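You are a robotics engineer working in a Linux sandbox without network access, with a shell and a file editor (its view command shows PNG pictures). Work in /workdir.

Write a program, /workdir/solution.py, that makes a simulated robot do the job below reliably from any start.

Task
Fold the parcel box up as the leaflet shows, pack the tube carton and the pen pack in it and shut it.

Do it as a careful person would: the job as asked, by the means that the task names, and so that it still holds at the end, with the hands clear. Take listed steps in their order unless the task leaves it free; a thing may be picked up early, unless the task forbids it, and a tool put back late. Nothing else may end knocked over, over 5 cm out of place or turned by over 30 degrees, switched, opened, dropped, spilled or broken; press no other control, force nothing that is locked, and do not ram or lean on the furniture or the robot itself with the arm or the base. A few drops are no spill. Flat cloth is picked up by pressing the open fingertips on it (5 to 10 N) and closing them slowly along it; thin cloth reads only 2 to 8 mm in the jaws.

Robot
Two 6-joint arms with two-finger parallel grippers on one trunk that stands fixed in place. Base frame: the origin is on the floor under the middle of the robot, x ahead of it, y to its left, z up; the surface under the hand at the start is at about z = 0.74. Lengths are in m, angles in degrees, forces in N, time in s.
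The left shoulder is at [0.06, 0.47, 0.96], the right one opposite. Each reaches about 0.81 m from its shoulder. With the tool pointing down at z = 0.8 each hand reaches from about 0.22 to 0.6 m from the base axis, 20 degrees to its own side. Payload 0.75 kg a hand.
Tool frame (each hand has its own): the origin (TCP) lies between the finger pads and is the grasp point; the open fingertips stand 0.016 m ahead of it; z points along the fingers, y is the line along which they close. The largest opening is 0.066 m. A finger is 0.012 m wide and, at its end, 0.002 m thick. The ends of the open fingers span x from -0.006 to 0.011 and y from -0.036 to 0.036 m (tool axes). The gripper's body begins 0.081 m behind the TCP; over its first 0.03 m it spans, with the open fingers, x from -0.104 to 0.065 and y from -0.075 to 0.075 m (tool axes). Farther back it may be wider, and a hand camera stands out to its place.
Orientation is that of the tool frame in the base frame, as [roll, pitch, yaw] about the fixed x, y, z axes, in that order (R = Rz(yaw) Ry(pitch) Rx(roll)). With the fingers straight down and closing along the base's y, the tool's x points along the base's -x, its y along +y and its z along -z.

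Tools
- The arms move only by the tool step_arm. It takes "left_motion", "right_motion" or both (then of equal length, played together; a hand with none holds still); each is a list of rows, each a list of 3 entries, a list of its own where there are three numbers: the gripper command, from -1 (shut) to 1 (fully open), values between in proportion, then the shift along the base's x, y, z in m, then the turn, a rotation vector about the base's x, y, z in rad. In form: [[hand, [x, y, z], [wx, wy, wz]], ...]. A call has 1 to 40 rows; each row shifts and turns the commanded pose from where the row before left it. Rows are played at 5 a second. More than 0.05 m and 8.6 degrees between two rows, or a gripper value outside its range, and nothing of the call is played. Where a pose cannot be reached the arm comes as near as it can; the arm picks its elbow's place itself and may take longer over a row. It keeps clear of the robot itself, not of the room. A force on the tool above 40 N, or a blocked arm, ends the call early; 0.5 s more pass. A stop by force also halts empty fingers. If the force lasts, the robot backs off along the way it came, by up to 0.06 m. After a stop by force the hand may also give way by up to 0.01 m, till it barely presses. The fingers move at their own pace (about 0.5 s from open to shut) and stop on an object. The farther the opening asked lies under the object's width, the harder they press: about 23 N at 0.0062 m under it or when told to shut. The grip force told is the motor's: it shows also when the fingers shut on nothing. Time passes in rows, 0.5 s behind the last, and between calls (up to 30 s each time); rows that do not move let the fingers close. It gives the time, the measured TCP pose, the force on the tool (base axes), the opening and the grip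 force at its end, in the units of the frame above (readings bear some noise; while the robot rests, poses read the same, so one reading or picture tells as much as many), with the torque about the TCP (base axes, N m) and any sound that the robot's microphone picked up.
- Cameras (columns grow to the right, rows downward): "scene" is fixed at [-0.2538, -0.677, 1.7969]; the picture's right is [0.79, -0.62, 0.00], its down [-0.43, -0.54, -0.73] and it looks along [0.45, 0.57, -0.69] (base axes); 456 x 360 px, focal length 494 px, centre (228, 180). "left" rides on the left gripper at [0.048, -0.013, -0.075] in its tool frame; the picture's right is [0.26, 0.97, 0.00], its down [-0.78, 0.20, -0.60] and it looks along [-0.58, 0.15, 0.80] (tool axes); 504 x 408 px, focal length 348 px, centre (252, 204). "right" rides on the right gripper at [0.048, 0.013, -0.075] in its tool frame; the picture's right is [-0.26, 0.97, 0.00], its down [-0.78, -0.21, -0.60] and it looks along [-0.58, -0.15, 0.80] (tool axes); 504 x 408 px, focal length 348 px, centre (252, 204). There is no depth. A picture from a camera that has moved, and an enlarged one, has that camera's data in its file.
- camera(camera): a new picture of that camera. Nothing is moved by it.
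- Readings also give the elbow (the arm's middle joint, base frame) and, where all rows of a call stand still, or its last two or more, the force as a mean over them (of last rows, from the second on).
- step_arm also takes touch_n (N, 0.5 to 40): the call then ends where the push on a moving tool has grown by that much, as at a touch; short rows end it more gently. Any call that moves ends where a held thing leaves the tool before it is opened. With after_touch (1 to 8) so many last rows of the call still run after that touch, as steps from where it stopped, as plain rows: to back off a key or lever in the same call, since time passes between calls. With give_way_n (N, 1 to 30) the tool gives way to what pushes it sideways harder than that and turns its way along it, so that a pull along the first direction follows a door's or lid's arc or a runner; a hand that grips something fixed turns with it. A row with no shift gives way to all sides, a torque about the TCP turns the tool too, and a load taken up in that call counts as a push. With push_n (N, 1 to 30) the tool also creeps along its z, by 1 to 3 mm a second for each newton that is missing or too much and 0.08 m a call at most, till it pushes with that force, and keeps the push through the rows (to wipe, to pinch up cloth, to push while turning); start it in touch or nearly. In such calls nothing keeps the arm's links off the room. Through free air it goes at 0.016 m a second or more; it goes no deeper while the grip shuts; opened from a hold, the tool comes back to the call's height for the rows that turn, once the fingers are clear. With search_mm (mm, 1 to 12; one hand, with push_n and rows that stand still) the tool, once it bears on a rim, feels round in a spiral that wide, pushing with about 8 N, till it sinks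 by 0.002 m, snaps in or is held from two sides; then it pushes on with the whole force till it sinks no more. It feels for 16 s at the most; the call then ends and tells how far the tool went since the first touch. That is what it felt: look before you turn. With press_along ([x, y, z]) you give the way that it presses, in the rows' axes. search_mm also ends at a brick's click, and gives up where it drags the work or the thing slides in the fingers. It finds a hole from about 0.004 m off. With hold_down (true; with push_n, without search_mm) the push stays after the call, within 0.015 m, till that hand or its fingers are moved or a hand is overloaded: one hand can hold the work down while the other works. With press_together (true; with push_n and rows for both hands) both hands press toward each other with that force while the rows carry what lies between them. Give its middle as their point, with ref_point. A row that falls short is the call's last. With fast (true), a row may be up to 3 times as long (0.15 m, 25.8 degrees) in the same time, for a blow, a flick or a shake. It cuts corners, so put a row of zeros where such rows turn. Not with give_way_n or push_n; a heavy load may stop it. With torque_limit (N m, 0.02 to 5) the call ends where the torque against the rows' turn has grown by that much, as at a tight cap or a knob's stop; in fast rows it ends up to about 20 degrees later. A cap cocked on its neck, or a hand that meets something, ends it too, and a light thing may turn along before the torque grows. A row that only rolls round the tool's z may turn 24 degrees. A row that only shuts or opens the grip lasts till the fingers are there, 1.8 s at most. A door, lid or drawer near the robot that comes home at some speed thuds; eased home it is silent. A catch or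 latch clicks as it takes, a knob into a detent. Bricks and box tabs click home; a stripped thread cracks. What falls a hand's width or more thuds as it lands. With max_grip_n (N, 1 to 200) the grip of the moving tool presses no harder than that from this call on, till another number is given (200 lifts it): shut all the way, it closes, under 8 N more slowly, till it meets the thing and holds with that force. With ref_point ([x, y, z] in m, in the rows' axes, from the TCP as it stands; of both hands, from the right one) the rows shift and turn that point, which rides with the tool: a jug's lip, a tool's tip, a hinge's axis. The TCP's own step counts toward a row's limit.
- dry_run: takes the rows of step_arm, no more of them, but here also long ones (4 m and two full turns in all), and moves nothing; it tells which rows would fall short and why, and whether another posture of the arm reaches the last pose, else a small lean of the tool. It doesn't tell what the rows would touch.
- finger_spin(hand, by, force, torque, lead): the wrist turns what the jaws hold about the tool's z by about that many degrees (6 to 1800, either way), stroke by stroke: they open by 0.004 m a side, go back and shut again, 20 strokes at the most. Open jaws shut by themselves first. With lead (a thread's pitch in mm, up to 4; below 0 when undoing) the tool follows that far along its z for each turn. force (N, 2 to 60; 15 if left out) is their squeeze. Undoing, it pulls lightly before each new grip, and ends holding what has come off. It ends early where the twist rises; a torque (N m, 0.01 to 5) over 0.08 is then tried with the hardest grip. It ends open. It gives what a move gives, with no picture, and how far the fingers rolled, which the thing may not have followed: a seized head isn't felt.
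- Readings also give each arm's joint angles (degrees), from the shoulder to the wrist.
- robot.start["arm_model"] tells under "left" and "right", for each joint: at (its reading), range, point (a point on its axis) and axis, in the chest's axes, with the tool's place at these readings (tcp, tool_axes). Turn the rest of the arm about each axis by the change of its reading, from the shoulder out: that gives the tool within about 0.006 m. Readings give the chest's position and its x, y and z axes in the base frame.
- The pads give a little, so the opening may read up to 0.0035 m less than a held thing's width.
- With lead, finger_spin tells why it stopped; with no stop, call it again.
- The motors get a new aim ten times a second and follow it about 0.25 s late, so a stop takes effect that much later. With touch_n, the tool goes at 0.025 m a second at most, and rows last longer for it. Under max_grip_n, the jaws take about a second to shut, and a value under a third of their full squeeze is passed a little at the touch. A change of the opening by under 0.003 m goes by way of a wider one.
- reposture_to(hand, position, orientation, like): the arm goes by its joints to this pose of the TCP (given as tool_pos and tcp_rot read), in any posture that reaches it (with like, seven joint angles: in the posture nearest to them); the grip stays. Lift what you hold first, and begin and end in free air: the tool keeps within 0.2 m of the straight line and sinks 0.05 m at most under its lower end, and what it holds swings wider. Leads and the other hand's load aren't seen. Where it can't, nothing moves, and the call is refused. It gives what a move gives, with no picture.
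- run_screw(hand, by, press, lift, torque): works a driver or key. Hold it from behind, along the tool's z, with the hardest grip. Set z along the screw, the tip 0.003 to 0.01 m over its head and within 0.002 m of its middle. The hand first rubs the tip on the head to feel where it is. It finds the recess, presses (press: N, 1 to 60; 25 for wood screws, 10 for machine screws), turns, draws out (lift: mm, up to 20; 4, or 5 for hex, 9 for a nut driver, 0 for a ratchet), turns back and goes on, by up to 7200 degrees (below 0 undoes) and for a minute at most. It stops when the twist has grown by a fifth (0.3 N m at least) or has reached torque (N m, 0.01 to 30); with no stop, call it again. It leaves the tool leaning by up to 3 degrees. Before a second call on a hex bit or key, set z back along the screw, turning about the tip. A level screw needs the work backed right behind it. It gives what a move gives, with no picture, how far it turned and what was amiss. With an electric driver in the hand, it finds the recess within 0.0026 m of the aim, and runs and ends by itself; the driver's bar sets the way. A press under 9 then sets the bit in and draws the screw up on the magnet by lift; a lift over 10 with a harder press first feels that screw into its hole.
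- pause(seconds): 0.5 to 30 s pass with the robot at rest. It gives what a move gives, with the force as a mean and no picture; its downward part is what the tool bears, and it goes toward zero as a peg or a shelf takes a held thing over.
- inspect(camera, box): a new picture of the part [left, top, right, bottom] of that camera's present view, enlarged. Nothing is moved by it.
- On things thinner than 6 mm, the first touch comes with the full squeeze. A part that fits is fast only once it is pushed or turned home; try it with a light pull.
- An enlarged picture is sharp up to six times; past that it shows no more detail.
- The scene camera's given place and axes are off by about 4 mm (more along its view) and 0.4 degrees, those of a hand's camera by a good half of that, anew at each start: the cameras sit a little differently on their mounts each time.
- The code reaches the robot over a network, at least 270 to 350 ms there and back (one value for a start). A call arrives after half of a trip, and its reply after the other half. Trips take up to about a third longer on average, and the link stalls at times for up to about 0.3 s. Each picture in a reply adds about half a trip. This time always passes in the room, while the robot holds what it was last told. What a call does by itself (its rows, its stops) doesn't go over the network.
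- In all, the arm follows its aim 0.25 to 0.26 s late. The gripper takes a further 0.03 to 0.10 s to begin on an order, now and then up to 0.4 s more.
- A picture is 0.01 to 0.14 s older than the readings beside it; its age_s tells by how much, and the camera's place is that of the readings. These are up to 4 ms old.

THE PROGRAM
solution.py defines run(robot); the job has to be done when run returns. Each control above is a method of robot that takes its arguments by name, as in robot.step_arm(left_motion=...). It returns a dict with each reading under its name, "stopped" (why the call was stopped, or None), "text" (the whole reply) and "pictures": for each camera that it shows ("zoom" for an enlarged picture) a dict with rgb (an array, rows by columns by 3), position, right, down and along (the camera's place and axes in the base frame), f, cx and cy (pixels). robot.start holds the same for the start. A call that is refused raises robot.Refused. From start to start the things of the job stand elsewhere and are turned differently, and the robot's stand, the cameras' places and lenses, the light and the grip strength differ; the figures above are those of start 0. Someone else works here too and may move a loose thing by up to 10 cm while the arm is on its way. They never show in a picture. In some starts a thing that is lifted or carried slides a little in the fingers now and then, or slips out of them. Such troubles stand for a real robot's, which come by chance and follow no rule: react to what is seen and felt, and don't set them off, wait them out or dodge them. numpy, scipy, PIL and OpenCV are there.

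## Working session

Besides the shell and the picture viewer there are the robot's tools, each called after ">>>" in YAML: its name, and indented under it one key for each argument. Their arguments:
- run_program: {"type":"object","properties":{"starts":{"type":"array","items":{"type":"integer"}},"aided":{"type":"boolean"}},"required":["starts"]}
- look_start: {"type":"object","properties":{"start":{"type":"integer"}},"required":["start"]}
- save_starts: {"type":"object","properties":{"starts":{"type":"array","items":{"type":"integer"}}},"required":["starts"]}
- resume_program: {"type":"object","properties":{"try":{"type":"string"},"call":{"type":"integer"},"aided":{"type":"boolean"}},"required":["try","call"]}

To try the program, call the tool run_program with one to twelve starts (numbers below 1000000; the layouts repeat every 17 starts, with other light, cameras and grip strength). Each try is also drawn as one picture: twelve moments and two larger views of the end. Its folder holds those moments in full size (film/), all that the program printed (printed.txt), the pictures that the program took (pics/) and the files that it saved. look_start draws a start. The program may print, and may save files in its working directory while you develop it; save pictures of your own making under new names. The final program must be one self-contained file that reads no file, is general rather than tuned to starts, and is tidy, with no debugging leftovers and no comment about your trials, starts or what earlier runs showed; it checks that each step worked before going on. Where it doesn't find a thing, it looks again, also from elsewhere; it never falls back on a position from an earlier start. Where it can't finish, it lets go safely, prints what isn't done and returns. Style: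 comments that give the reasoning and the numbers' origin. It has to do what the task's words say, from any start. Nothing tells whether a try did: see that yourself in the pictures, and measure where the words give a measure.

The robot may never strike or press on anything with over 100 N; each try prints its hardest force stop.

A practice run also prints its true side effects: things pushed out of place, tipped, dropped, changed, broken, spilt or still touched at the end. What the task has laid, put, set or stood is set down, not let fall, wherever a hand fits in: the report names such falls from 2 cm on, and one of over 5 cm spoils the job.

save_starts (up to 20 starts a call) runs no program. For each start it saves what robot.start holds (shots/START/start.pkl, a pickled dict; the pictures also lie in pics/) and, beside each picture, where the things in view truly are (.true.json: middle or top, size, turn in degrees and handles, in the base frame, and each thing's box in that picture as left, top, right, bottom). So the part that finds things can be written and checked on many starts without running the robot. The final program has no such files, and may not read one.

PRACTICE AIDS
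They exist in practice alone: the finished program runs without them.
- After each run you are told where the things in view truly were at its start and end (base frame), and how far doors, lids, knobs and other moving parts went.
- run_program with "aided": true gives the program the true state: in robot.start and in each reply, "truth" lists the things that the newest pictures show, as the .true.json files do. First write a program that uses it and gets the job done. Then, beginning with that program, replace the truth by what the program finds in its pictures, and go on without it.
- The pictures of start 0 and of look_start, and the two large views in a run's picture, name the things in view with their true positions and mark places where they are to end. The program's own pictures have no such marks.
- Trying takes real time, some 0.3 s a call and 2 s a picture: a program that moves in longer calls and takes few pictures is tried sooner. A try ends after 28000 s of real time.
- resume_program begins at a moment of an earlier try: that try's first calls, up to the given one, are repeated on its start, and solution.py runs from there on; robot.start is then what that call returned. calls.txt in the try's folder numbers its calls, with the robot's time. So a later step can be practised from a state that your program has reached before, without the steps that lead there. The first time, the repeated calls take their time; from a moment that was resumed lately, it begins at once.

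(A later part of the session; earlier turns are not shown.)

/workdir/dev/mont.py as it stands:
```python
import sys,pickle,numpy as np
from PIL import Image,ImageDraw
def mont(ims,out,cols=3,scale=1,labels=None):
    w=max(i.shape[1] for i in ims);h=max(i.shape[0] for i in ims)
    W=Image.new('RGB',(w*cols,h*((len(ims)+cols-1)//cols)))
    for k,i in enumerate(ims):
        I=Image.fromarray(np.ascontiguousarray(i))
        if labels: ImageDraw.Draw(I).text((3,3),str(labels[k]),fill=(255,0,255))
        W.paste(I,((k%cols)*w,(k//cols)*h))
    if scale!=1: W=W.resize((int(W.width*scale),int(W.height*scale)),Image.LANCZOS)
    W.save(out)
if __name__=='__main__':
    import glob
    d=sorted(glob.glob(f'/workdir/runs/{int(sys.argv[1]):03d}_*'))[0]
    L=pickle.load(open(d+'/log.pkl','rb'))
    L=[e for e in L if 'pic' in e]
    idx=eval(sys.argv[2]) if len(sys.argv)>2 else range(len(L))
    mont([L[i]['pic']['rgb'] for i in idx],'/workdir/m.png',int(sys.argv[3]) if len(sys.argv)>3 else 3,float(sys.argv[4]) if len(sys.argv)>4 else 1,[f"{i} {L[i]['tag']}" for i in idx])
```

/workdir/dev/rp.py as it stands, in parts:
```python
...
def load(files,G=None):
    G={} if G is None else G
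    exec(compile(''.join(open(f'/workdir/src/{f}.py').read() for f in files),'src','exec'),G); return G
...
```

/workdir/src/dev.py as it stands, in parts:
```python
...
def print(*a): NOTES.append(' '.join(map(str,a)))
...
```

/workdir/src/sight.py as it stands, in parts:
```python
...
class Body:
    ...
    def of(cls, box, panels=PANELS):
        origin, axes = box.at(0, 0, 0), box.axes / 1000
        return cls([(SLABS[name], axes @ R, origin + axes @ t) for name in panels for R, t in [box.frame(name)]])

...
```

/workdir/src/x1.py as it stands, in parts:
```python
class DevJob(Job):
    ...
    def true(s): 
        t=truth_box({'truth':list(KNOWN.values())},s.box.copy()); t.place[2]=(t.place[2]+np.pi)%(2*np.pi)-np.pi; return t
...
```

```bash
cd /workdir; cat src/sight.py; cat dev/k1.py; cat dev/t.py | head -80
```

```text
# ---------------------------------------------------------------------------
# Seeing
# ---------------------------------------------------------------------------

CARD_TINT = 0.22    # (red - blue) / (red + blue) of the card; the table has 0
CARD_HUE = 0.6      # (green - blue) / (red - blue) of the card; yellow has 0.8, red 0
TABLE_COLOUR, CARD_COLOUR = np.float32([0.9, 0.9, 0.9]), np.float32([0.82, 0.68, 0.49])


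def sample(image, pixels):
    """The image's values at the pixels; nan outside it."""
    pixels = np.asarray(pixels, np.float32)
    values = cv2.remap(image, pixels.reshape(-1, pixels.shape[-2], 2), None, cv2.INTER_LINEAR, borderValue=math.nan)
    return values.reshape(pixels.shape[:-1] + image.shape[2:])


def camera_axes(picture):
    return Rotation.from_matrix(np.stack([picture[k] for k in ("right", "down", "along")], 1)).as_matrix()


def table_grey(views):
    """The table's colour in a camera's pictures: the commonest tint there that is nearly grey."""
    spots = grid(np.arange(0.3, 0.55, 0.005), np.arange(-0.5, 0.5, 0.005), [TABLE])
    rgb = np.vstack([sample(view.rgb * view.arm.grey * view.open[..., None], view.project(spots)) for view in views])
    rgb = rgb[rgb.min(1) > 0]
    tint = np.log(rgb[:, 0] / rgb[:, 2])
    counts, bounds = np.histogram(tint, 25, (-0.25, 0.25))
    grey = np.median(rgb[np.abs(tint - bounds[counts.argmax()] - 0.01) < 0.03], 0)
    return grey / grey.mean()


def grid(xs, ys, zs):
    return np.stack(np.meshgrid(xs, ys, zs), -1).reshape(-1, 3)


class View:
    """A picture of a hand camera: where it was taken, what is card in it and what the hands hide."""

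    def __init__(self, arm, picture, edge):
        self.arm, self.q, self.picture = arm, arm.q.copy(), picture
        self.read_p, self.read_R = np.array(picture["position"]), camera_axes(picture)
        self.f, self.centre = picture["f"], np.array([picture["cx"], picture["cy"]]) - 0.5
        self.develop(edge)

    def develop(self, edge):
        rgb = cv2.GaussianBlur((self.picture["rgb"] / self.arm.grey).astype(np.float32), (0, 0), 0.7)
        # The exposure changes; table and card are about equally light and fill most of a picture.
        self.rgb = rgb / np.float32(np.percentile(rgb.mean(2), 75))
        red, green, blue = cv2.split(self.rgb)
        self.light = (red + green + blue) / 3
        self.tint = (red - blue) / np.maximum(red + blue, 1.1) / CARD_TINT
        # The hands are black: under half as light as the table, and not tinted like shaded card.
        dark = ((self.light < 0.5) & (self.tint < 0.35)).astype(np.uint8)
        hidden = cv2.dilate(cv2.morphologyEx(dark, cv2.MORPH_OPEN, np.ones((7, 7), np.uint8)), np.ones((7, 7), np.uint8))
        self.open = np.where(hidden, np.nan, 1).astype(np.float32)
        card = (np.abs(self.tint - 1.3) < 0.9) & (np.abs(green - blue - CARD_HUE * (red - blue)) < 0.17 * (red - blue))
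        self.vote = np.where(hidden, 0, 2 * card - 1).astype(np.float32)    # card 1, hidden 0, anything else -1
        self.tint *= self.open
        # Cut edges are dark and standing panels shaded: that shows them against the card behind them.
        contrast = cv2.morphologyEx(self.light, cv2.MORPH_GRADIENT, np.ones((5, 5), np.uint8))
        self.contrast = np.clip(contrast / 0.3, 0, 1) * self.open
        # The floor may have the card's colour: beyond the table's edge, that counts for nothing.
        p, R = self.pose()
        rows, columns = np.indices(card.shape)
        rays = np.dstack([(np.dstack([columns, rows]) - self.centre) / self.f, np.ones(card.shape)]) @ R.T
        self.vote[card & ((edge - p[0]) * -rays[..., 2] > (p[2] - TABLE) * rays[..., 0])] = 0

    def pose(self, errors=None):
        """The camera's true position and axes, given the arm's six joint offsets and six mounting errors."""
        errors = np.r_[self.arm.offsets, self.arm.mount] if errors is None else errors
        p0, R0 = forward(self.arm.name, self.q)
        p1, R1 = forward(self.arm.name, self.q + errors[:6])
        R = R1 @ R0.T @ self.read_R
        return p1 + R1 @ R0.T @ (self.read_p - p0) + R @ errors[6:9], R @ turn(errors[9:])

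    def project(self, points, pose=None):
        p, R = pose or self.pose()
        ahead = (points - p) @ R
        return self.centre + self.f * ahead[..., :2] / np.maximum(ahead[..., 2:], 0.005)

    def outline(self, faces, pose):
        """Which pixels a body made of these polygons covers."""
        mask = np.zeros(self.light.shape, np.uint8)
        for face in faces:
            cv2.fillPoly(mask, [np.clip(self.project(face, pose) * 8, -4e4, 4e4).round().astype(np.int32)], 1, shift=3)
        return mask.astype(np.float32)


class Slab:
    """A flat prism: a panel of the box, or a pack. Lengths in mm."""

    def __init__(self, outline, heights, spacing=5.0):
        self.corners = np.array([np.c_[outline, np.zeros(len(outline)) + z] for z in heights])
        sides = np.roll(self.corners, -1, 1) - self.corners
        lengths = np.linalg.norm(sides[0], axis=1)
        # Samples along the edges of both faces, each a pair of points 1 mm apart.
        self.edges = np.stack([self.corners[:, i, None] + sides[:, i, None] * ((k + 0.5) / count + np.c_[[0, 1]] / length)
                               for i, length in enumerate(lengths)
                               for count in [int(length / spacing + 0.2)] for k in range(count)], 1)
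        self.cut = np.zeros(self.edges.shape[1], bool)

    def depth_of(self, points):
        """How far points lie inside the outline."""
        outline = self.corners[0, :, :2].astype(np.float32)
        return np.array([cv2.pointPolygonTest(outline, (float(u), float(v)), True) for u, v in points[:, :2]])


SLABS = {name: Slab(panel[3], (0, CARD)) for name, panel in PANELS.items()}
for _slab in SLABS.values():
    _slab.cut = np.all([other.depth_of(_slab.edges[0, :, 0]) < -0.3 for other in SLABS.values() if other is not _slab], 0)


class Body:
    """Slabs placed in the base frame, given as (slab, R, t): a slab's point X is at R X + t."""

    def __init__(self, parts):
        self.parts = parts
        # Indexed by the face (lower or upper), the sample, and its two points.
        self.edges = np.concatenate([slab.edges @ R.T + t for slab, R, t in parts], 1)
        self.cut = np.concatenate([slab.cut for slab, _, _ in parts])

    @classmethod
    def of(cls, box, panels=PANELS):
        origin, axes = box.at(0, 0, 0), box.axes / 1000
        return cls([(SLABS[name], axes @ R, origin + axes @ t) for name in panels for R, t in [box.frame(name)]])

    def faces(self):
        for slab, R, t in self.parts:
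            low, high = slab.corners @ R.T + t
            yield from [low, high] + [np.array([low[i - 1], low[i], high[i], high[i - 1]]) for i in range(len(low))]


def find_edges(view, pose, body, feature, reach):
    """Match the samples on a body's outline to where `feature` falls from 1 to 0 in the picture.

    Gives the samples' indices, their outward normals in the picture and where
    along these the edge lies (nan where none was found), in pixels.
    """
    pixels = view.project(body.edges, pose)
    at, way = pixels[:, :, 0], pixels[:, :, 1] - pixels[:, :, 0]
    normal = way[..., ::-1] * [1, -1] / (np.linalg.norm(way, axis=-1, keepdims=True) + 1e-9)
    mask = view.outline(body.faces(), pose)
    left, right = sample(mask, at + 1.5 * normal), sample(mask, at - 1.5 * normal)
    normal *= np.sign(right - left)[..., None]
    clear = np.isfinite(sample(feature, at + 3 * normal) + sample(feature, at - 3 * normal))
    outer = (np.abs(left - right) > 0.9) & clear & (sample(mask, at + 5 * normal) == 0)
    index = np.flatnonzero(outer.any(0))
    face = outer[:, index].argmax(0)
    normal = normal[face, index]
    # Where a dark cut edge is in sight, the card's colour ends halfway across it.
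    lower, upper = body.edges[:, index, 0]
    which = np.array([face, np.where(body.cut[index], ((pose[0] - upper) * (upper - lower)).sum(1) > 0, face)]), index
    if not len(index):
        return which, normal, np.zeros(0)
    at = at[which].mean(0)
    steps = np.arange(-reach - 2, reach + 2.1, 0.5)
    line = at[:, None] + normal[:, None] * steps[:, None]
    values = np.clip(sample(feature, line), -0.2, 1.2)
    fall = np.nan_to_num(values[:, :-6] - values[:, 6:])
    best = (np.minimum(fall, 0.6) + 0.2 * fall) * np.exp(-0.7 * (steps[3:-3] / reach) ** 2)
    rows, best = np.arange(len(index))[:, None], best.argmax(1)[:, None]
    near = np.clip(best + np.arange(-4, 5), 0, fall.shape[1] - 1)
    weights = np.maximum(fall[rows, near], 0) ** 3 + 1e-9
    found = (weights * steps[3:-3][near]).sum(1) / weights.sum(1)
    return which, normal, np.where(fall[rows, best][:, 0] > 0.35, (at * normal).sum(1) + found, np.nan)


class Fit:
    """Moves a model till its outline lies on the edges in the pictures.

    `model(x)` gives a Body and the camera pose for each view; x starts at zero
    and is held there by its standard deviations `spread`.
    """

    def __init__(self, views, features, model, spread, reaches=(24, 24, 16, 10, 6, 4, 3)):
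        self.x, prior = np.zeros(len(spread)), np.diag(1 / np.square(spread))
        for reach in reaches:
            body, poses = model(self.x)
            matches = [find_edges(view, pose, body, feature, reach) for view, pose, feature in zip(views, poses, features)]

            def misses(x):
                body, poses = model(x)
                points = body.edges[:, :, 0]
                return np.concatenate([(view.project(points[which].mean(0), pose) * normal).sum(1) - found
                                       for view, pose, (which, normal, found) in zip(views, poses, matches)])

            miss, start = misses(self.x), self.x
            slope = np.stack([misses(self.x + step) - miss for step in np.diag(spread) * 1e-3], 1) / spread * 1e3
            slope, first, scale = slope[~np.isnan(miss)], miss[~np.isnan(miss)], max(reach / 4, 0.8)
            for _ in range(8):
                left = first + slope @ (self.x - start)
                # Neighbouring samples err alike, so each counts as a ninth.
                weight = 1 / (1 + (left / scale) ** 2) ** 2 / (3 * scale) ** 2
                self.information = slope.T @ (slope * weight[:, None])
                self.x = self.x - np.linalg.solve(self.information + prior, slope.T @ (weight * left) + prior @ self.x)
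        self.doubt = np.sqrt(np.diag(np.linalg.inv(self.information + prior)))
        self.matched = int((np.abs(left) < 1.5).sum())
        self.share = self.matched / max(len(miss), 1)


def search(views, box, places):
    """Of the given (x, y, heading), those where the box covers card and has bare table round it, best first."""
    body, origin, axes = Body.of(box), box.at(0, 0, 0), box.axes
    spots = grid(np.arange(-120, 121, 24), np.arange(-300, 181, 24), [CARD / 2])
    inside = (np.vstack([spots[slab.depth_of(spots) > 0] @ R.T + t for slab, R, t in body.parts]) - origin) @ axes
    shadow = np.zeros((200, 200), np.uint8)       # the footprint, at 5 mm a pixel
    for face in body.faces():
        cv2.fillPoly(shadow, [(((face - origin) @ axes)[:, :2] * 200 + 100).astype(np.int32)], 1)
    rim = max(cv2.findContours(cv2.dilate(shadow, np.ones((7, 7), np.uint8)), cv2.RETR_EXTERNAL, cv2.CHAIN_APPROX_NONE)[0], key=len)[::4, 0]
    points = np.vstack([inside, np.c_[(rim - 100) / 200, np.zeros(len(rim))]]).astype(np.float32)
    weights = np.r_[np.full(len(inside), 1 / len(inside)), np.full(len(rim), -1 / len(rim))]
    maps = [cv2.blur(view.vote, (9, 9)) for view in views]
    scores = np.zeros(len(places))
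    for heading in np.unique(places[:, 2]):
        rows = places[:, 2] == heading
        there = (points @ Box(0, 0, heading).axes.T)[None] + np.c_[places[rows, :2], np.full(rows.sum(), TABLE)][:, None]
        for view, image in zip(views, maps):
            scores[rows] += np.nan_to_num(sample(image, view.project(there))) @ weights
    return places[np.argsort(-scores)]


def from_above(view, xs, ys, height):
    """The picture laid on a level plane `height` above the table: rows along x, columns along y."""
    spots = np.stack(np.meshgrid(xs, ys, [TABLE + height], indexing="ij"), -1)[:, :, 0]
    pixels = view.project(spots)
    return sample(view.rgb, pixels), sample(view.open, pixels)


def lines_across(views, xs, ys):
    """For each x, how strongly the colour changes there all along y: high at the table's edge."""
    changes = []
    for view in views:
        rgb = from_above(view, xs, ys, 0)[0]
        changes.append(np.abs(np.roll(rgb, 2, 0) - np.roll(rgb, -2, 0)).sum(2))
    changes = np.hstack(changes)
    changes[[0, 1, -2, -1]] = np.nan
    return np.array([np.median(row[np.isfinite(row)]) if np.isfinite(row).sum() > 40 else 0 for row in changes])


class Pack:
    """A thing to be packed: its size in mm, its print, and where it was seen last.

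    The print is a list of rectangles (x0, x1, y0, y1) with their colour relative to the table's.
    """

    def __init__(self, name, size, colour, patches):
        self.name, self.size = name, np.array(size) / 1000
        self.patches = [((-size[0] / 2, size[0] / 2, -size[1] / 2, size[1] / 2), colour)] + patches
        self.centre, self.yaw = None, None

    def corners(self):
        return grid([-0.5, 0.5], [-0.5, 0.5], [0]) * self.size @ rot_z(self.yaw).T + np.r_[self.centre, TABLE]

    def painted(self, yaw, step, ground=TABLE_COLOUR):
        """The pack from above on a plain ground, at `step` metres a pixel, and a mask of it with 10 mm of the ground."""
        half = round((np.linalg.norm(self.size[:2]) / 2 + 0.01) / step)
        across = np.arange(-half, half + 1) * step * 1000
        x = across[:, None] * math.cos(yaw) + across * math.sin(yaw)
        y = across * math.cos(yaw) - across[:, None] * math.sin(yaw)
        image = np.full(x.shape + (3,), ground, np.float32)
        for (x0, x1, y0, y1), colour in self.patches:
            depth = np.minimum(np.minimum(x - x0, x1 - x), np.minimum(y - y0, y1 - y))
            image += np.clip(depth / max(step * 1000, 1.5) + 0.5, 0, 1)[..., None] * (colour - image)
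        return image, np.float32((np.abs(x) < 500 * self.size[0] + 10) & (np.abs(y) < 500 * self.size[1] + 10))

    def match(self, views, centre, reach, yaws, step, in_box):
        """The best match of the print within `reach` (x, y) of `centre`: its score up to 1, place and yaw."""
        floor, ground = (CARD / 1000, CARD_COLOUR) if in_box else (0, TABLE_COLOUR)
        rim = len(self.painted(0, step)[0]) // 2
        xs, ys = (middle + step * np.arange(-n - rim, n + rim + 1) for middle, n in zip(centre, (np.array(reach) / step).astype(int)))
        layers = [from_above(view, xs, ys, floor + self.size[2]) for view in views]
        seen = sum(np.nan_to_num(clear) for _, clear in layers)
        image = (sum(np.nan_to_num(rgb * clear[..., None]) for rgb, clear in layers) + 0.01 * ground) / (seen[..., None] + 0.01)
        # Shadows and glare change the lightness, so the hues count twice as much.
        weigh = np.float32(np.eye(3) - 1 / 6)
        # A faint grain keeps blank parts from matching anything.
        image = np.float32(image @ weigh + 0.02 * (np.indices(seen.shape).sum(0) % 2)[..., None])
        best = (-1, centre, 0)
        for yaw in yaws:
            template, mask = self.painted(yaw, step, ground)
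            scores = cv2.matchTemplate(image, template @ weigh, cv2.TM_CCOEFF_NORMED, mask=mask)
            i, j = np.unravel_index(scores.argmax(), scores.shape)
            best = max(best, (scores[i, j], np.array([xs[i + rim], ys[j + rim]]), yaw), key=lambda each: each[0])
        return best

    def find(self, views, centre, reach, in_box=False):
        """Look for the pack in the pictures, and note where it lies if it is there."""
        _, centre, yaw = self.match(views, centre, reach, np.radians(np.arange(0, 360, 8)), 0.003, in_box)
        self.score, centre, yaw = self.match(views, centre, (0.008, 0.008), yaw + np.radians(np.arange(-8, 9)), 0.0008, in_box)
        found = self.score > 0.46       # other things score up to 0.4, a pack under glare from 0.5 on
        if found:
            self.centre, self.yaw = centre, yaw
        return found


def packs():
    """The tube carton and the pen pack, with their prints as the cameras show them."""
    yellow, red, blue = (1.3, 1.2, 0.2), (1.2, 0.3, 0.28), (0.3, 0.38, 1.05)
    return [Pack("tube carton", (85, 55, 19), (1.3, 1.3, 1.3),
                 [((-35.5, -13.5, -22, -8), yellow), ((-11, 11, -22, -8), red), ((13.5, 35.5, -22, -8), blue)]),
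            Pack("pen pack", (142, 40, 18), red,
                 [((17, 64, 6.5, 13), (0.3, 0.25, 0.25)), ((17, 64, -3.2, 3.2), yellow), ((17, 64, -13, -6.5), (0.55, 0.6, 1.2)),
                  ((-62, -7, 0, 8), (1.25, 0.75, 0.7)), ((-62, 5, -12, -8), (1.22, 0.55, 0.5))])]
import sys,re
from rp import *
G=load(['core','box','sight','calib','fold','job','dev']); Box=G['Box']
np.set_printoptions(precision=1,suppress=True,linewidth=220)
run=int(sys.argv[1]); a,b=sys.argv[3],sys.argv[4]; keys=sys.argv[5].split(',')
for k in map(int,sys.argv[2].split(',')):
    L=getlog(run,k); N=open(f'/workdir/runs/{run:03d}_start{k}/notes.txt').read().splitlines()
    def num(tag,after=0):
        if tag.isdigit(): return int(tag)
        return next(int(l.split()[0]) for l in N if l.split()[1:] and l.split()[0].isdigit() and ' '.join(l.split()[1:]).startswith(tag) and int(l.split()[0])>after)
    n0=num(a); n1=num(b,n0); print('####',k)
    rig=mkrig(G,k%17); box=None
    for e in L:
        if e['call']=='look':
            for n,c in e['cal'].items(): rig.arms[n].offsets,rig.arms[n].mount=c[:2]
            err=e['fit'][0]-e['true'][0]; continue
        if e['truth'] and any(t['name']=='parcel box' for t in e['truth']) or box: box=G['truth_box'](e,box)
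        if n0<=e['n']<=n1 and e['call']=='step_arm':
            bb=box.copy(); bb.place=bb.place+[*err[:2],0]
            out=[]
            for n in (('left','right') if box.flip>0 else ('right','left')):
                arm=rig.arms[n]; arm.read(e['read']); z=-arm.R[:,2]@bb.axes
                out.append(f"{bb.local(arm.tip())} L{np.degrees(np.arctan2(z[1],z[2])):.0f} F{arm.force@bb.axes} w{arm.width*1e3:.1f} g{e['read'][n+'_gripper_force']:.0f}")
            S={v:k_ for k_,v in G['SH_'].items()}
            print(e['n'],' '.join(f"{s}{box.angle[S[s]]:.0f}" for s in keys),f"@{box.place[0]*1e3:.0f},{box.place[1]*1e3:.0f}",*out[:int(sys.argv[6]) if len(sys.argv)>6 else 1],'CLICK' if 'click' in e['text'] else '')
"""offline reach/clearance of the whole flow: python3 t.py '[(x,y,heading,edge,dx,dy,dh)]' [v]"""
import sys; sys.path.insert(0,'/workdir/dev')
from off import *
import pickle
G=load(['core','box','sight','calib','fold','job']); G['print']=lambda *a:None
st=pickle.load(open('/workdir/shots/1/start.pkl','rb'))
Job=G['Job']; mode=sys.argv[2] if len(sys.argv)>2 else ''
for x,y,h,edge,dx,dy,dh in eval(sys.argv[1]):
    def Mk(rig,box): j=Job(rig); j.box=box; return j
    G['Mk']=Mk; J=make(G,x,y,np.float64(h),cls='Mk',verbose='q' not in mode); rig=J.rig; J.eyes.edge=edge; show=J.tell; J.tell=lambda tag,*a:print(J.stage,tag) if 'TROUBLE' in tag else show('     '+tag[:10]) if 't' in mode else None
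    for n,a in rig.arms.items():
        r=G['Arm'](n,st); a.camera_p,a.camera_R=r.camera_p,r.camera_R
    rig.reply={'text':''}; J.eyes.views=lambda *a:[]
    def look(least=None,chains=None):
        show(J.stage[:10]+' '+','.join(least or {})[:9])
        vp=J.viewpoints(); next(vp)
        if '2' in mode: next(vp)
        if 'v' in mode: show('   look')
        return True
    J.look=look
    def bring(x,y,old=J.bring):
        goal=np.array([x+dx,(y+dy)*J.box.flip,(np.pi/2+dh)*J.box.flip])
        if np.abs(J.box.place-goal).max()>1e-6:
            with J.attempt(): (J.slide if J.box.angle['front']>80 else J.drag)(goal)
            J.box.place=goal; look()
    J.bring=bring
    for p,c,yw in zip(J.packs,((.35,.33),(.44,-.35)),(-1.1,.8)):
        p.centre=np.array(c); p.yaw=yw; p.score=1; p.find=lambda *a,**k:True
    J.spotted=lambda *a:None
    J.eyes.start_up=lambda:(J.box,[])
    def pick(pack,old=J.pick):
        mv=rig.move
        def m(plans,*a):
            mv(plans,*a)
            for arm in plans:
                if arm.opening==0: arm.width=pack.size[1]
        rig.move=m; return old(pack)
    J.pick=pick
    seat=J.seat_tabs
    def seat_tabs(f): seat(f); rig.clicks+=2
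    J.seat_tabs=seat_tabs
    print(x,y,h,edge,dx,dy,dh)
    for name,step in J.steps():
        J.stage=name
        try: step()
        except G['Trouble'] as e: print('TROUBLE',name,e)
    J.park(); show('park')
```

```bash
cd /workdir/dev; cat rp.py; cat > g1.py <<'E'
from rp import *
import json,glob
G=load(['core','box','sight','calib','fold','job','dev'])
np.set_printoptions(precision=3,suppress=True)
for k in range(37):
    T={}
    for f in glob.glob(f'/workdir/shots/{k}/pics/*.true.json'):
        d=json.load(open(f)); d=d if isinstance(d,list) else d.get('things',d)
        for t in d: T[t['name']]=t
    b=G['truth_box']({'truth':list(T.values())})
    e=G['Body'].of(b).edges.reshape(-1,3)
    print(k,b.place,'y',e[:,1].min().round(3),e[:,1].max().round(3),'x',e[:,0].min().round(3),e[:,0].max().round(3),[(n[:3],np.array(T[n]['centre'][:2]),round(T[n]['yaw'])) for n in('tube carton','pen pack') if n in T])
E
python3 g1.py
```

```text
"""replay helpers: load src files and a run's log"""
import sys,pickle,glob,numpy as np,time
sys.path.insert(0,'/workdir/dev')
from mont import mont
def load(files,G=None):
    G={} if G is None else G
    exec(compile(''.join(open(f'/workdir/src/{f}.py').read() for f in files),'src','exec'),G); return G
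def getlog(run,k): return pickle.load(open(glob.glob(f'/workdir/runs/{run:03d}_start{k}')[0]+'/log.pkl','rb'))
class Rb: pass
def mkrig(G,k,start=None):
    rb=Rb(); rb.start=start or pickle.load(open(f'/workdir/shots/{k}/start.pkl','rb')); return G['Rig'](rb)
def view_of(G,rig,e):
    a=rig.arms[e['cam']]; a.read(e['read']); v=G['View'](a,e['pic'],getattr(rig,'edge',0)); v.pic=e['pic']; v.e=e; return v
def known(L):
    K={}
    for e in L:
        for t in e['truth'] or []: K[t['name']]=t
    return K
def overlay(G,v,body,pose=None,feature=None,im=None,reach=4):
    import cv2
    pose=pose or v.pose(); im=v.pic['rgb'].copy() if im is None else im
    w,n,f=G['find_edges'](v,pose,body,v.tint if feature is None else feature,reach)
    q=v.project(body.edges[:,:,0][w].mean(0),pose); m=(q*n).sum(1)-f
    for p,d in zip(q,m): cv2.circle(im,(int(round(p[0])),int(round(p[1]))),1,(0,200,0) if abs(d)<1.5 else (255,0,255),-1)
    return im
def calibrated(G,k,run=63):
    L=getlog(run,k); rig=mkrig(G,k); C,pl=pickle.load(open('/workdir/cal63.pkl','rb'))[k]
    for n,a in rig.arms.items(): a.offsets,a.mount,a.grey=C[n]
    return L,rig,[view_of(G,rig,e) for e in L if 'pic' in e],pl
0 [ 0.346  0.224 -4.608] y -0.099 0.409 x 0.2 0.496 [('tub', array([0.379, 0.504]), 63), ('pen', array([ 0.402, -0.307]), -64)]
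1 [0.424 0.027 1.431] y -0.297 0.213 x 0.265 0.573 [('tub', array([0.349, 0.321]), -64), ('pen', array([ 0.441, -0.358]), 44)]
2 [0.446 0.064 1.414] y -0.26 0.251 x 0.283 0.597 [('tub', array([0.328, 0.384]), -169), ('pen', array([ 0.369, -0.331]), 126)]
3 [0.365 0.232 1.466] y -0.09 0.417 x 0.215 0.511 [('tub', array([0.404, 0.493]), 114), ('pen', array([ 0.37 , -0.177]), 34)]
4 [0.37  0.096 0.995] y -0.208 0.289 x 0.125 0.549 [('tub', array([0.336, 0.452]), -32), ('pen', array([ 0.405, -0.34 ]), -98)]
5 [0.44  0.086 1.187] y -0.234 0.281 x 0.229 0.609 [('tub', array([0.494, 0.344]), -1), ('pen', array([ 0.48 , -0.405]), -101)]
6 [0.431 0.041 1.187] y -0.279 0.236 x 0.22 0.6 [('tub', array([0.367, 0.386]), 37), ('pen', array([ 0.467, -0.343]), -60)]
7 [ 0.325  0.046 -4.328] y -0.274 0.241 x 0.157 0.537 [('tub', array([0.34, 0.37]), -16), ('pen', array([ 0.425, -0.402]), 73)]
8 [0.444 0.202 1.257] y -0.121 0.396 x 0.246 0.608 [('tub', array([0.501, 0.484]), 7), ('pen', array([ 0.39 , -0.206]), 81)]
9 [0.454 0.127 1.396] y -0.197 0.315 x 0.287 0.606 [('tub', array([0.544, 0.4  ]), -158), ('pen', array([ 0.544, -0.263]), -7)]
10 [0.289 0.129 1.536] y -0.19 0.311 x 0.15 0.428 [('pen', array([ 0.376, -0.247]), 85)]
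11 [0.365 0.142 1.012] y -0.163 0.336 x 0.123 0.543 [('tub', array([0.389, 0.402]), -131), ('pen', array([ 0.394, -0.266]), -24)]
12 [0.403 0.109 1.012] y -0.196 0.303 x 0.161 0.581 [('tub', array([0.506, 0.403]), -112), ('pen', array([ 0.338, -0.331]), -57)]
13 [0.415 0.093 1.396] y -0.231 0.281 x 0.248 0.567 [('tub', array([0.453, 0.344]), -149), ('pen', array([ 0.489, -0.32 ]), -141)]
14 [0.446 0.071 1.449] y -0.252 0.257 x 0.291 0.594 [('tub', array([0.449, 0.378]), -24), ('pen', array([ 0.358, -0.326]), 150)]
15 [ 0.41  -0.077 -1.047] y -0.271 0.232 x 0.174 0.586 [('tub', array([0.329, 0.355]), -30), ('pen', array([ 0.338, -0.344]), -99)]
16 [ 0.444 -0.094 -1.676] y -0.279 0.229 x 0.298 0.594 [('tub', array([0.354, 0.364]), -139), ('pen', array([ 0.421, -0.434]), -175)]
17 [ 0.346  0.224 -4.608] y -0.099 0.409 x 0.2 0.496 [('tub', array([0.379, 0.504]), 63), ('pen', array([ 0.402, -0.307]), -64)]
18 [0.424 0.027 1.431] y -0.297 0.213 x 0.265 0.573 [('tub', array([0.349, 0.321]), -64), ('pen', array([ 0.441, -0.358]), 44)]
19 [0.446 0.064 1.414] y -0.26 0.251 x 0.283 0.597 [('tub', array([0.328, 0.384]), -169), ('pen', array([ 0.369, -0.331]), 126)]
20 [0.365 0.232 1.466] y -0.09 0.417 x 0.215 0.511 [('tub', array([0.404, 0.493]), 114), ('pen', array([ 0.37 , -0.177]), 34)]
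21 [0.369 0.096 0.995] y -0.208 0.289 x 0.124 0.548 [('tub', array([0.336, 0.452]), -32), ('pen', array([ 0.405, -0.34 ]), -98)]
22 [0.44  0.086 1.187] y -0.234 0.281 x 0.229 0.609 [('tub', array([0.494, 0.344]), -1), ('pen', array([ 0.48 , -0.405]), -101)]
23 [0.431 0.041 1.187] y -0.279 0.236 x 0.22 0.6 [('tub', array([0.367, 0.386]), 37), ('pen', array([ 0.467, -0.343]), -60)]
24 [ 0.325  0.047 -4.328] y -0.273 0.242 x 0.157 0.537 [('tub', array([0.34, 0.37]), -16), ('pen', array([ 0.425, -0.402]), 73)]
25 [0.444 0.202 1.257] y -0.121 0.396 x 0.246 0.608 [('tub', array([0.501, 0.484]), 7), ('pen', array([ 0.39 , -0.206]), 81)]
26 [0.454 0.127 1.396] y -0.197 0.315 x 0.287 0.606 [('tub', array([0.544, 0.401]), -158), ('pen', array([ 0.544, -0.262]), -7)]
27 [0.289 0.129 1.536] y -0.19 0.311 x 0.15 0.428 [('tub', array([0.357, 0.44 ]), -118), ('pen', array([ 0.376, -0.247]), 85)]
28 [0.365 0.142 1.012] y -0.163 0.336 x 0.123 0.543 [('tub', array([0.39 , 0.402]), -131), ('pen', array([ 0.394, -0.266]), -24)]
29 [0.403 0.109 1.012] y -0.196 0.303 x 0.161 0.581 [('tub', array([0.506, 0.403]), -112), ('pen', array([ 0.338, -0.331]), -57)]
30 [0.415 0.093 1.396] y -0.231 0.281 x 0.248 0.567 [('tub', array([0.453, 0.344]), -149), ('pen', array([ 0.489, -0.32 ]), -141)]
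31 [0.446 0.071 1.449] y -0.252 0.257 x 0.291 0.594 [('tub', array([0.449, 0.378]), -24), ('pen', array([ 0.358, -0.326]), 150)]
32 [ 0.41  -0.077 -1.047] y -0.271 0.232 x 0.174 0.586 [('tub', array([0.329, 0.355]), -30), ('pen', array([ 0.338, -0.344]), -99)]
33 [ 0.444 -0.094 -1.676] y -0.279 0.229 x 0.298 0.594 [('tub', array([0.354, 0.364]), -139), ('pen', array([ 0.421, -0.434]), -175)]
34 [ 0.346  0.224 -4.608] y -0.099 0.409 x 0.2 0.496 [('tub', array([0.379, 0.504]), 63), ('pen', array([ 0.402, -0.307]), -64)]
35 [0.424 0.027 1.431] y -0.297 0.213 x 0.265 0.573 [('tub', array([0.349, 0.321]), -64), ('pen', array([ 0.441, -0.358]), 44)]
36 [0.446 0.064 1.414] y -0.26 0.251 x 0.283 0.597 [('tub', array([0.328, 0.384]), -169), ('pen', array([ 0.369, -0.331]), 126)]
```

```bash
cd /workdir/dev; cat off.py; cat ed.py; ls
```

```text
"""offline reach / clearance check: python3 dev/off.py x y headingdeg 'code using J' files..."""
import sys,numpy as np
from scipy.spatial import cKDTree
def load(files):
    G={}; exec(''.join(open(f'/workdir/src/{f}.py').read() for f in files),G); return G
def boxpts(x0,x1,y0,y1,b0,b1,d=7):
    g=lambda a,b:np.linspace(a,b,max(2,int((b-a)/d)+1))
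    P=np.stack(np.meshgrid(g(x0,x1),g(y0,y1),g(b0,b1),indexing='ij'),-1).reshape(-1,3)
    return P[(P==[x0,y0,b0]).any(1)|(P==[x1,y1,b1]).any(1)]
FIN=np.array([(x*min(5+b*.305,27),y,b) for b in np.arange(0,93,4.) for x in(-1,-.5,0,.5,1) for y in(max(0,(b-8)*.11),min(2+b*.445,26))])
def body(name):
    c=-13 if name=='left' else 13
    return np.vstack([boxpts(-37,20,-77,77,92,120),boxpts(43,66,c-20,c+20,87,110),boxpts(-110,-60,-22,22,115,160),boxpts(-60,43,-22,22,120,150),boxpts(-30,30,-30,30,150,230)])
BODY={n:body(n) for n in('left','right')}
def cloud(arm):
    w=max(arm.opening,0)*500; F=np.vstack([FIN+[0,w,0],(FIN+[0,w,0])*[1,-1,1]]); P=np.vstack([F,BODY[arm.name]])
    return arm.aim_p+((P*[1,1,-1]+[0,0,16])/1e3)@arm.aim_R.T,P[:,2]
def make(G,x,y,h,angles=None,verbose=True,cls='Folder'):
    import cv2
    from scipy.spatial.transform import Rotation
    start={}
    for n in('left','right'):
        p=G['PARK'][n];R=G['DOWN'];q=G['inverse'](n,p,R); q=q*[-1,1,1,-1,1,-1] if n=='left' else q
        start.update({n+'_tool_pos':p,n+'_tcp_rot':Rotation.from_matrix(R).as_euler('xyz',degrees=True),n+'_joint angles':np.degrees(np.insert(q,2,0)),n+'_ft_force':[0,0,0],n+'_grip_width':.066})
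    class Rb: pass
    rb=Rb();rb.start=start; rig=G['Rig'](rb); box=G['Box'](x,y,np.radians(h)); box.angle.update(angles or {})
    J=G[cls](rig,box); S=dict(gap=999,low=999,t=0,pan={},reach=0,qm=999); J.S=S
    def panels():
        out={}
        for n,(_,_,_,o) in G['PANELS'].items():
            R,t=box.frame(n); out[n]=(R,t,np.array(o,np.float32))
        return out
    def move(plans,step=0.03,**kw):
        tr={}
        for arm,ways in plans.items():
            tr[arm]=[]; old=arm.row
            def row(p,R,o,f,arm=arm,old=old): r=old(p,R,o,f); tr[arm].append((p,R,o)); return r
            arm.row=row
            try: arm.rows([ways] if isinstance(ways,G['Way']) else ways,step)
            finally: del arm.row
        n=max(map(len,tr.values())); S['t']+=n*.2+.85*((n+39)//40)
        if verbose:
          PN=panels()
          for i in range(n):
            for arm in tr:
                arm.aim_p,arm.aim_R,arm.opening=tr[arm][min(i,len(tr[arm])-1)]
                q=G['inverse'](arm.name,arm.aim_p,arm.aim_R); S['qm']=min(S['qm'],np.degrees(np.minimum(q-G['JOINT_RANGE'][:,0],G['JOINT_RANGE'][:,1]-q).min()))
                S['q4']=min(S.get('q4',999),np.degrees(q[4]))
                S['reach']=max(S['reach'],np.linalg.norm(arm.aim_p-arm.aim_R[:,2]*G['WRIST_TO_TCP']-G['SHOULDER'][arm.name]))
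            C=[cloud(a) for a in rig.arms.values()]
            S['gap']=min(S['gap'],cKDTree(C[0][0]).query(C[1][0])[0].min()*1e3)
            for (P,b),nm in zip(C,'LR'):
                S['low']=min(S['low'],(P[b>60,2].min()-.74)*1e3)
                L=box.local(P); S['plat']=min(S.get('plat',999),np.hypot(np.maximum(P[:,0]-.18,0),np.maximum(P[:,2]-.83,0)).min()*1e3)
                for k,(R,t,o) in PN.items():
                    if abs(R[2,2]-1)<1e-6 and abs(t[2])<1e-6: continue
                    X=(L-t)@R; lo,hi=o.min(0),o.max(0)
                    d=np.linalg.norm(np.c_[np.maximum(0,np.maximum(lo-X[:,:2],X[:,:2]-hi)),np.maximum(0,abs(X[:,2]-1.3)-1.3)],axis=1)
                    j=d.argmin()
                    if d[j]<6 and d[j]<=S['pan'].get(nm+' '+k,(99,))[0]: S['pan'][nm+' '+k]=(round(d[j]),int(b[j]))
        for arm in tr: arm.p,arm.R,arm.width=arm.aim_p,arm.aim_R,max(arm.opening,0.002)
    rig.move=move; rig.settle=rig.insist=lambda *a,**k:None; rig.pause=lambda t:S.update(t=S['t']+t)
    def tell(tag,*a):
        if verbose and not tag.startswith('lift'):
            print(f"{tag:16s} t={S['t']:.0f} gap={S['gap']:.0f} low={S['low']:.0f} reach={S['reach']:.3f} qm={S['qm']:.0f} q4={S.pop('q4',999):.0f} plat={S.pop('plat',999):.0f}",S['pan']); S.update(gap=999,low=999,pan={},reach=0,qm=999)
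    J.tell=tell; J.look=lambda *a,**k:None; J.snap=lambda *a,**k:None
    return J
def sub(f,a,b,n=1):
    f='/workdir/'+f; s=open(f).read(); assert a in s,(f,a); open(f,'w').write(s.replace(a,b) if n==0 else s.replace(a,b,n))
c1.py
c2.py
c3.py
c4.py
c5.py
c6.py
col.py
design.py
e1.py
e10.py
e11.py
e12.py
e2.py
e3.py
e4.py
e5.py
e6.py
e7.py
e8.py
e9.py
ed.py
f1.py
fr.py
fz.py
g1.py
i1.py
i2.py
k1.py
k2.py
k3.py
kin.py
kin2.py
l1.py
l2.py
l3.py
l4.py
l5.py
l6.py
l7.py
l8.py
lg.py
lib0.py
lib1.py
lk.py
mont.py
mot.py
off.py
rect.py
rp.py
t.py
top.py
vis.py
x1.py
z.py
```

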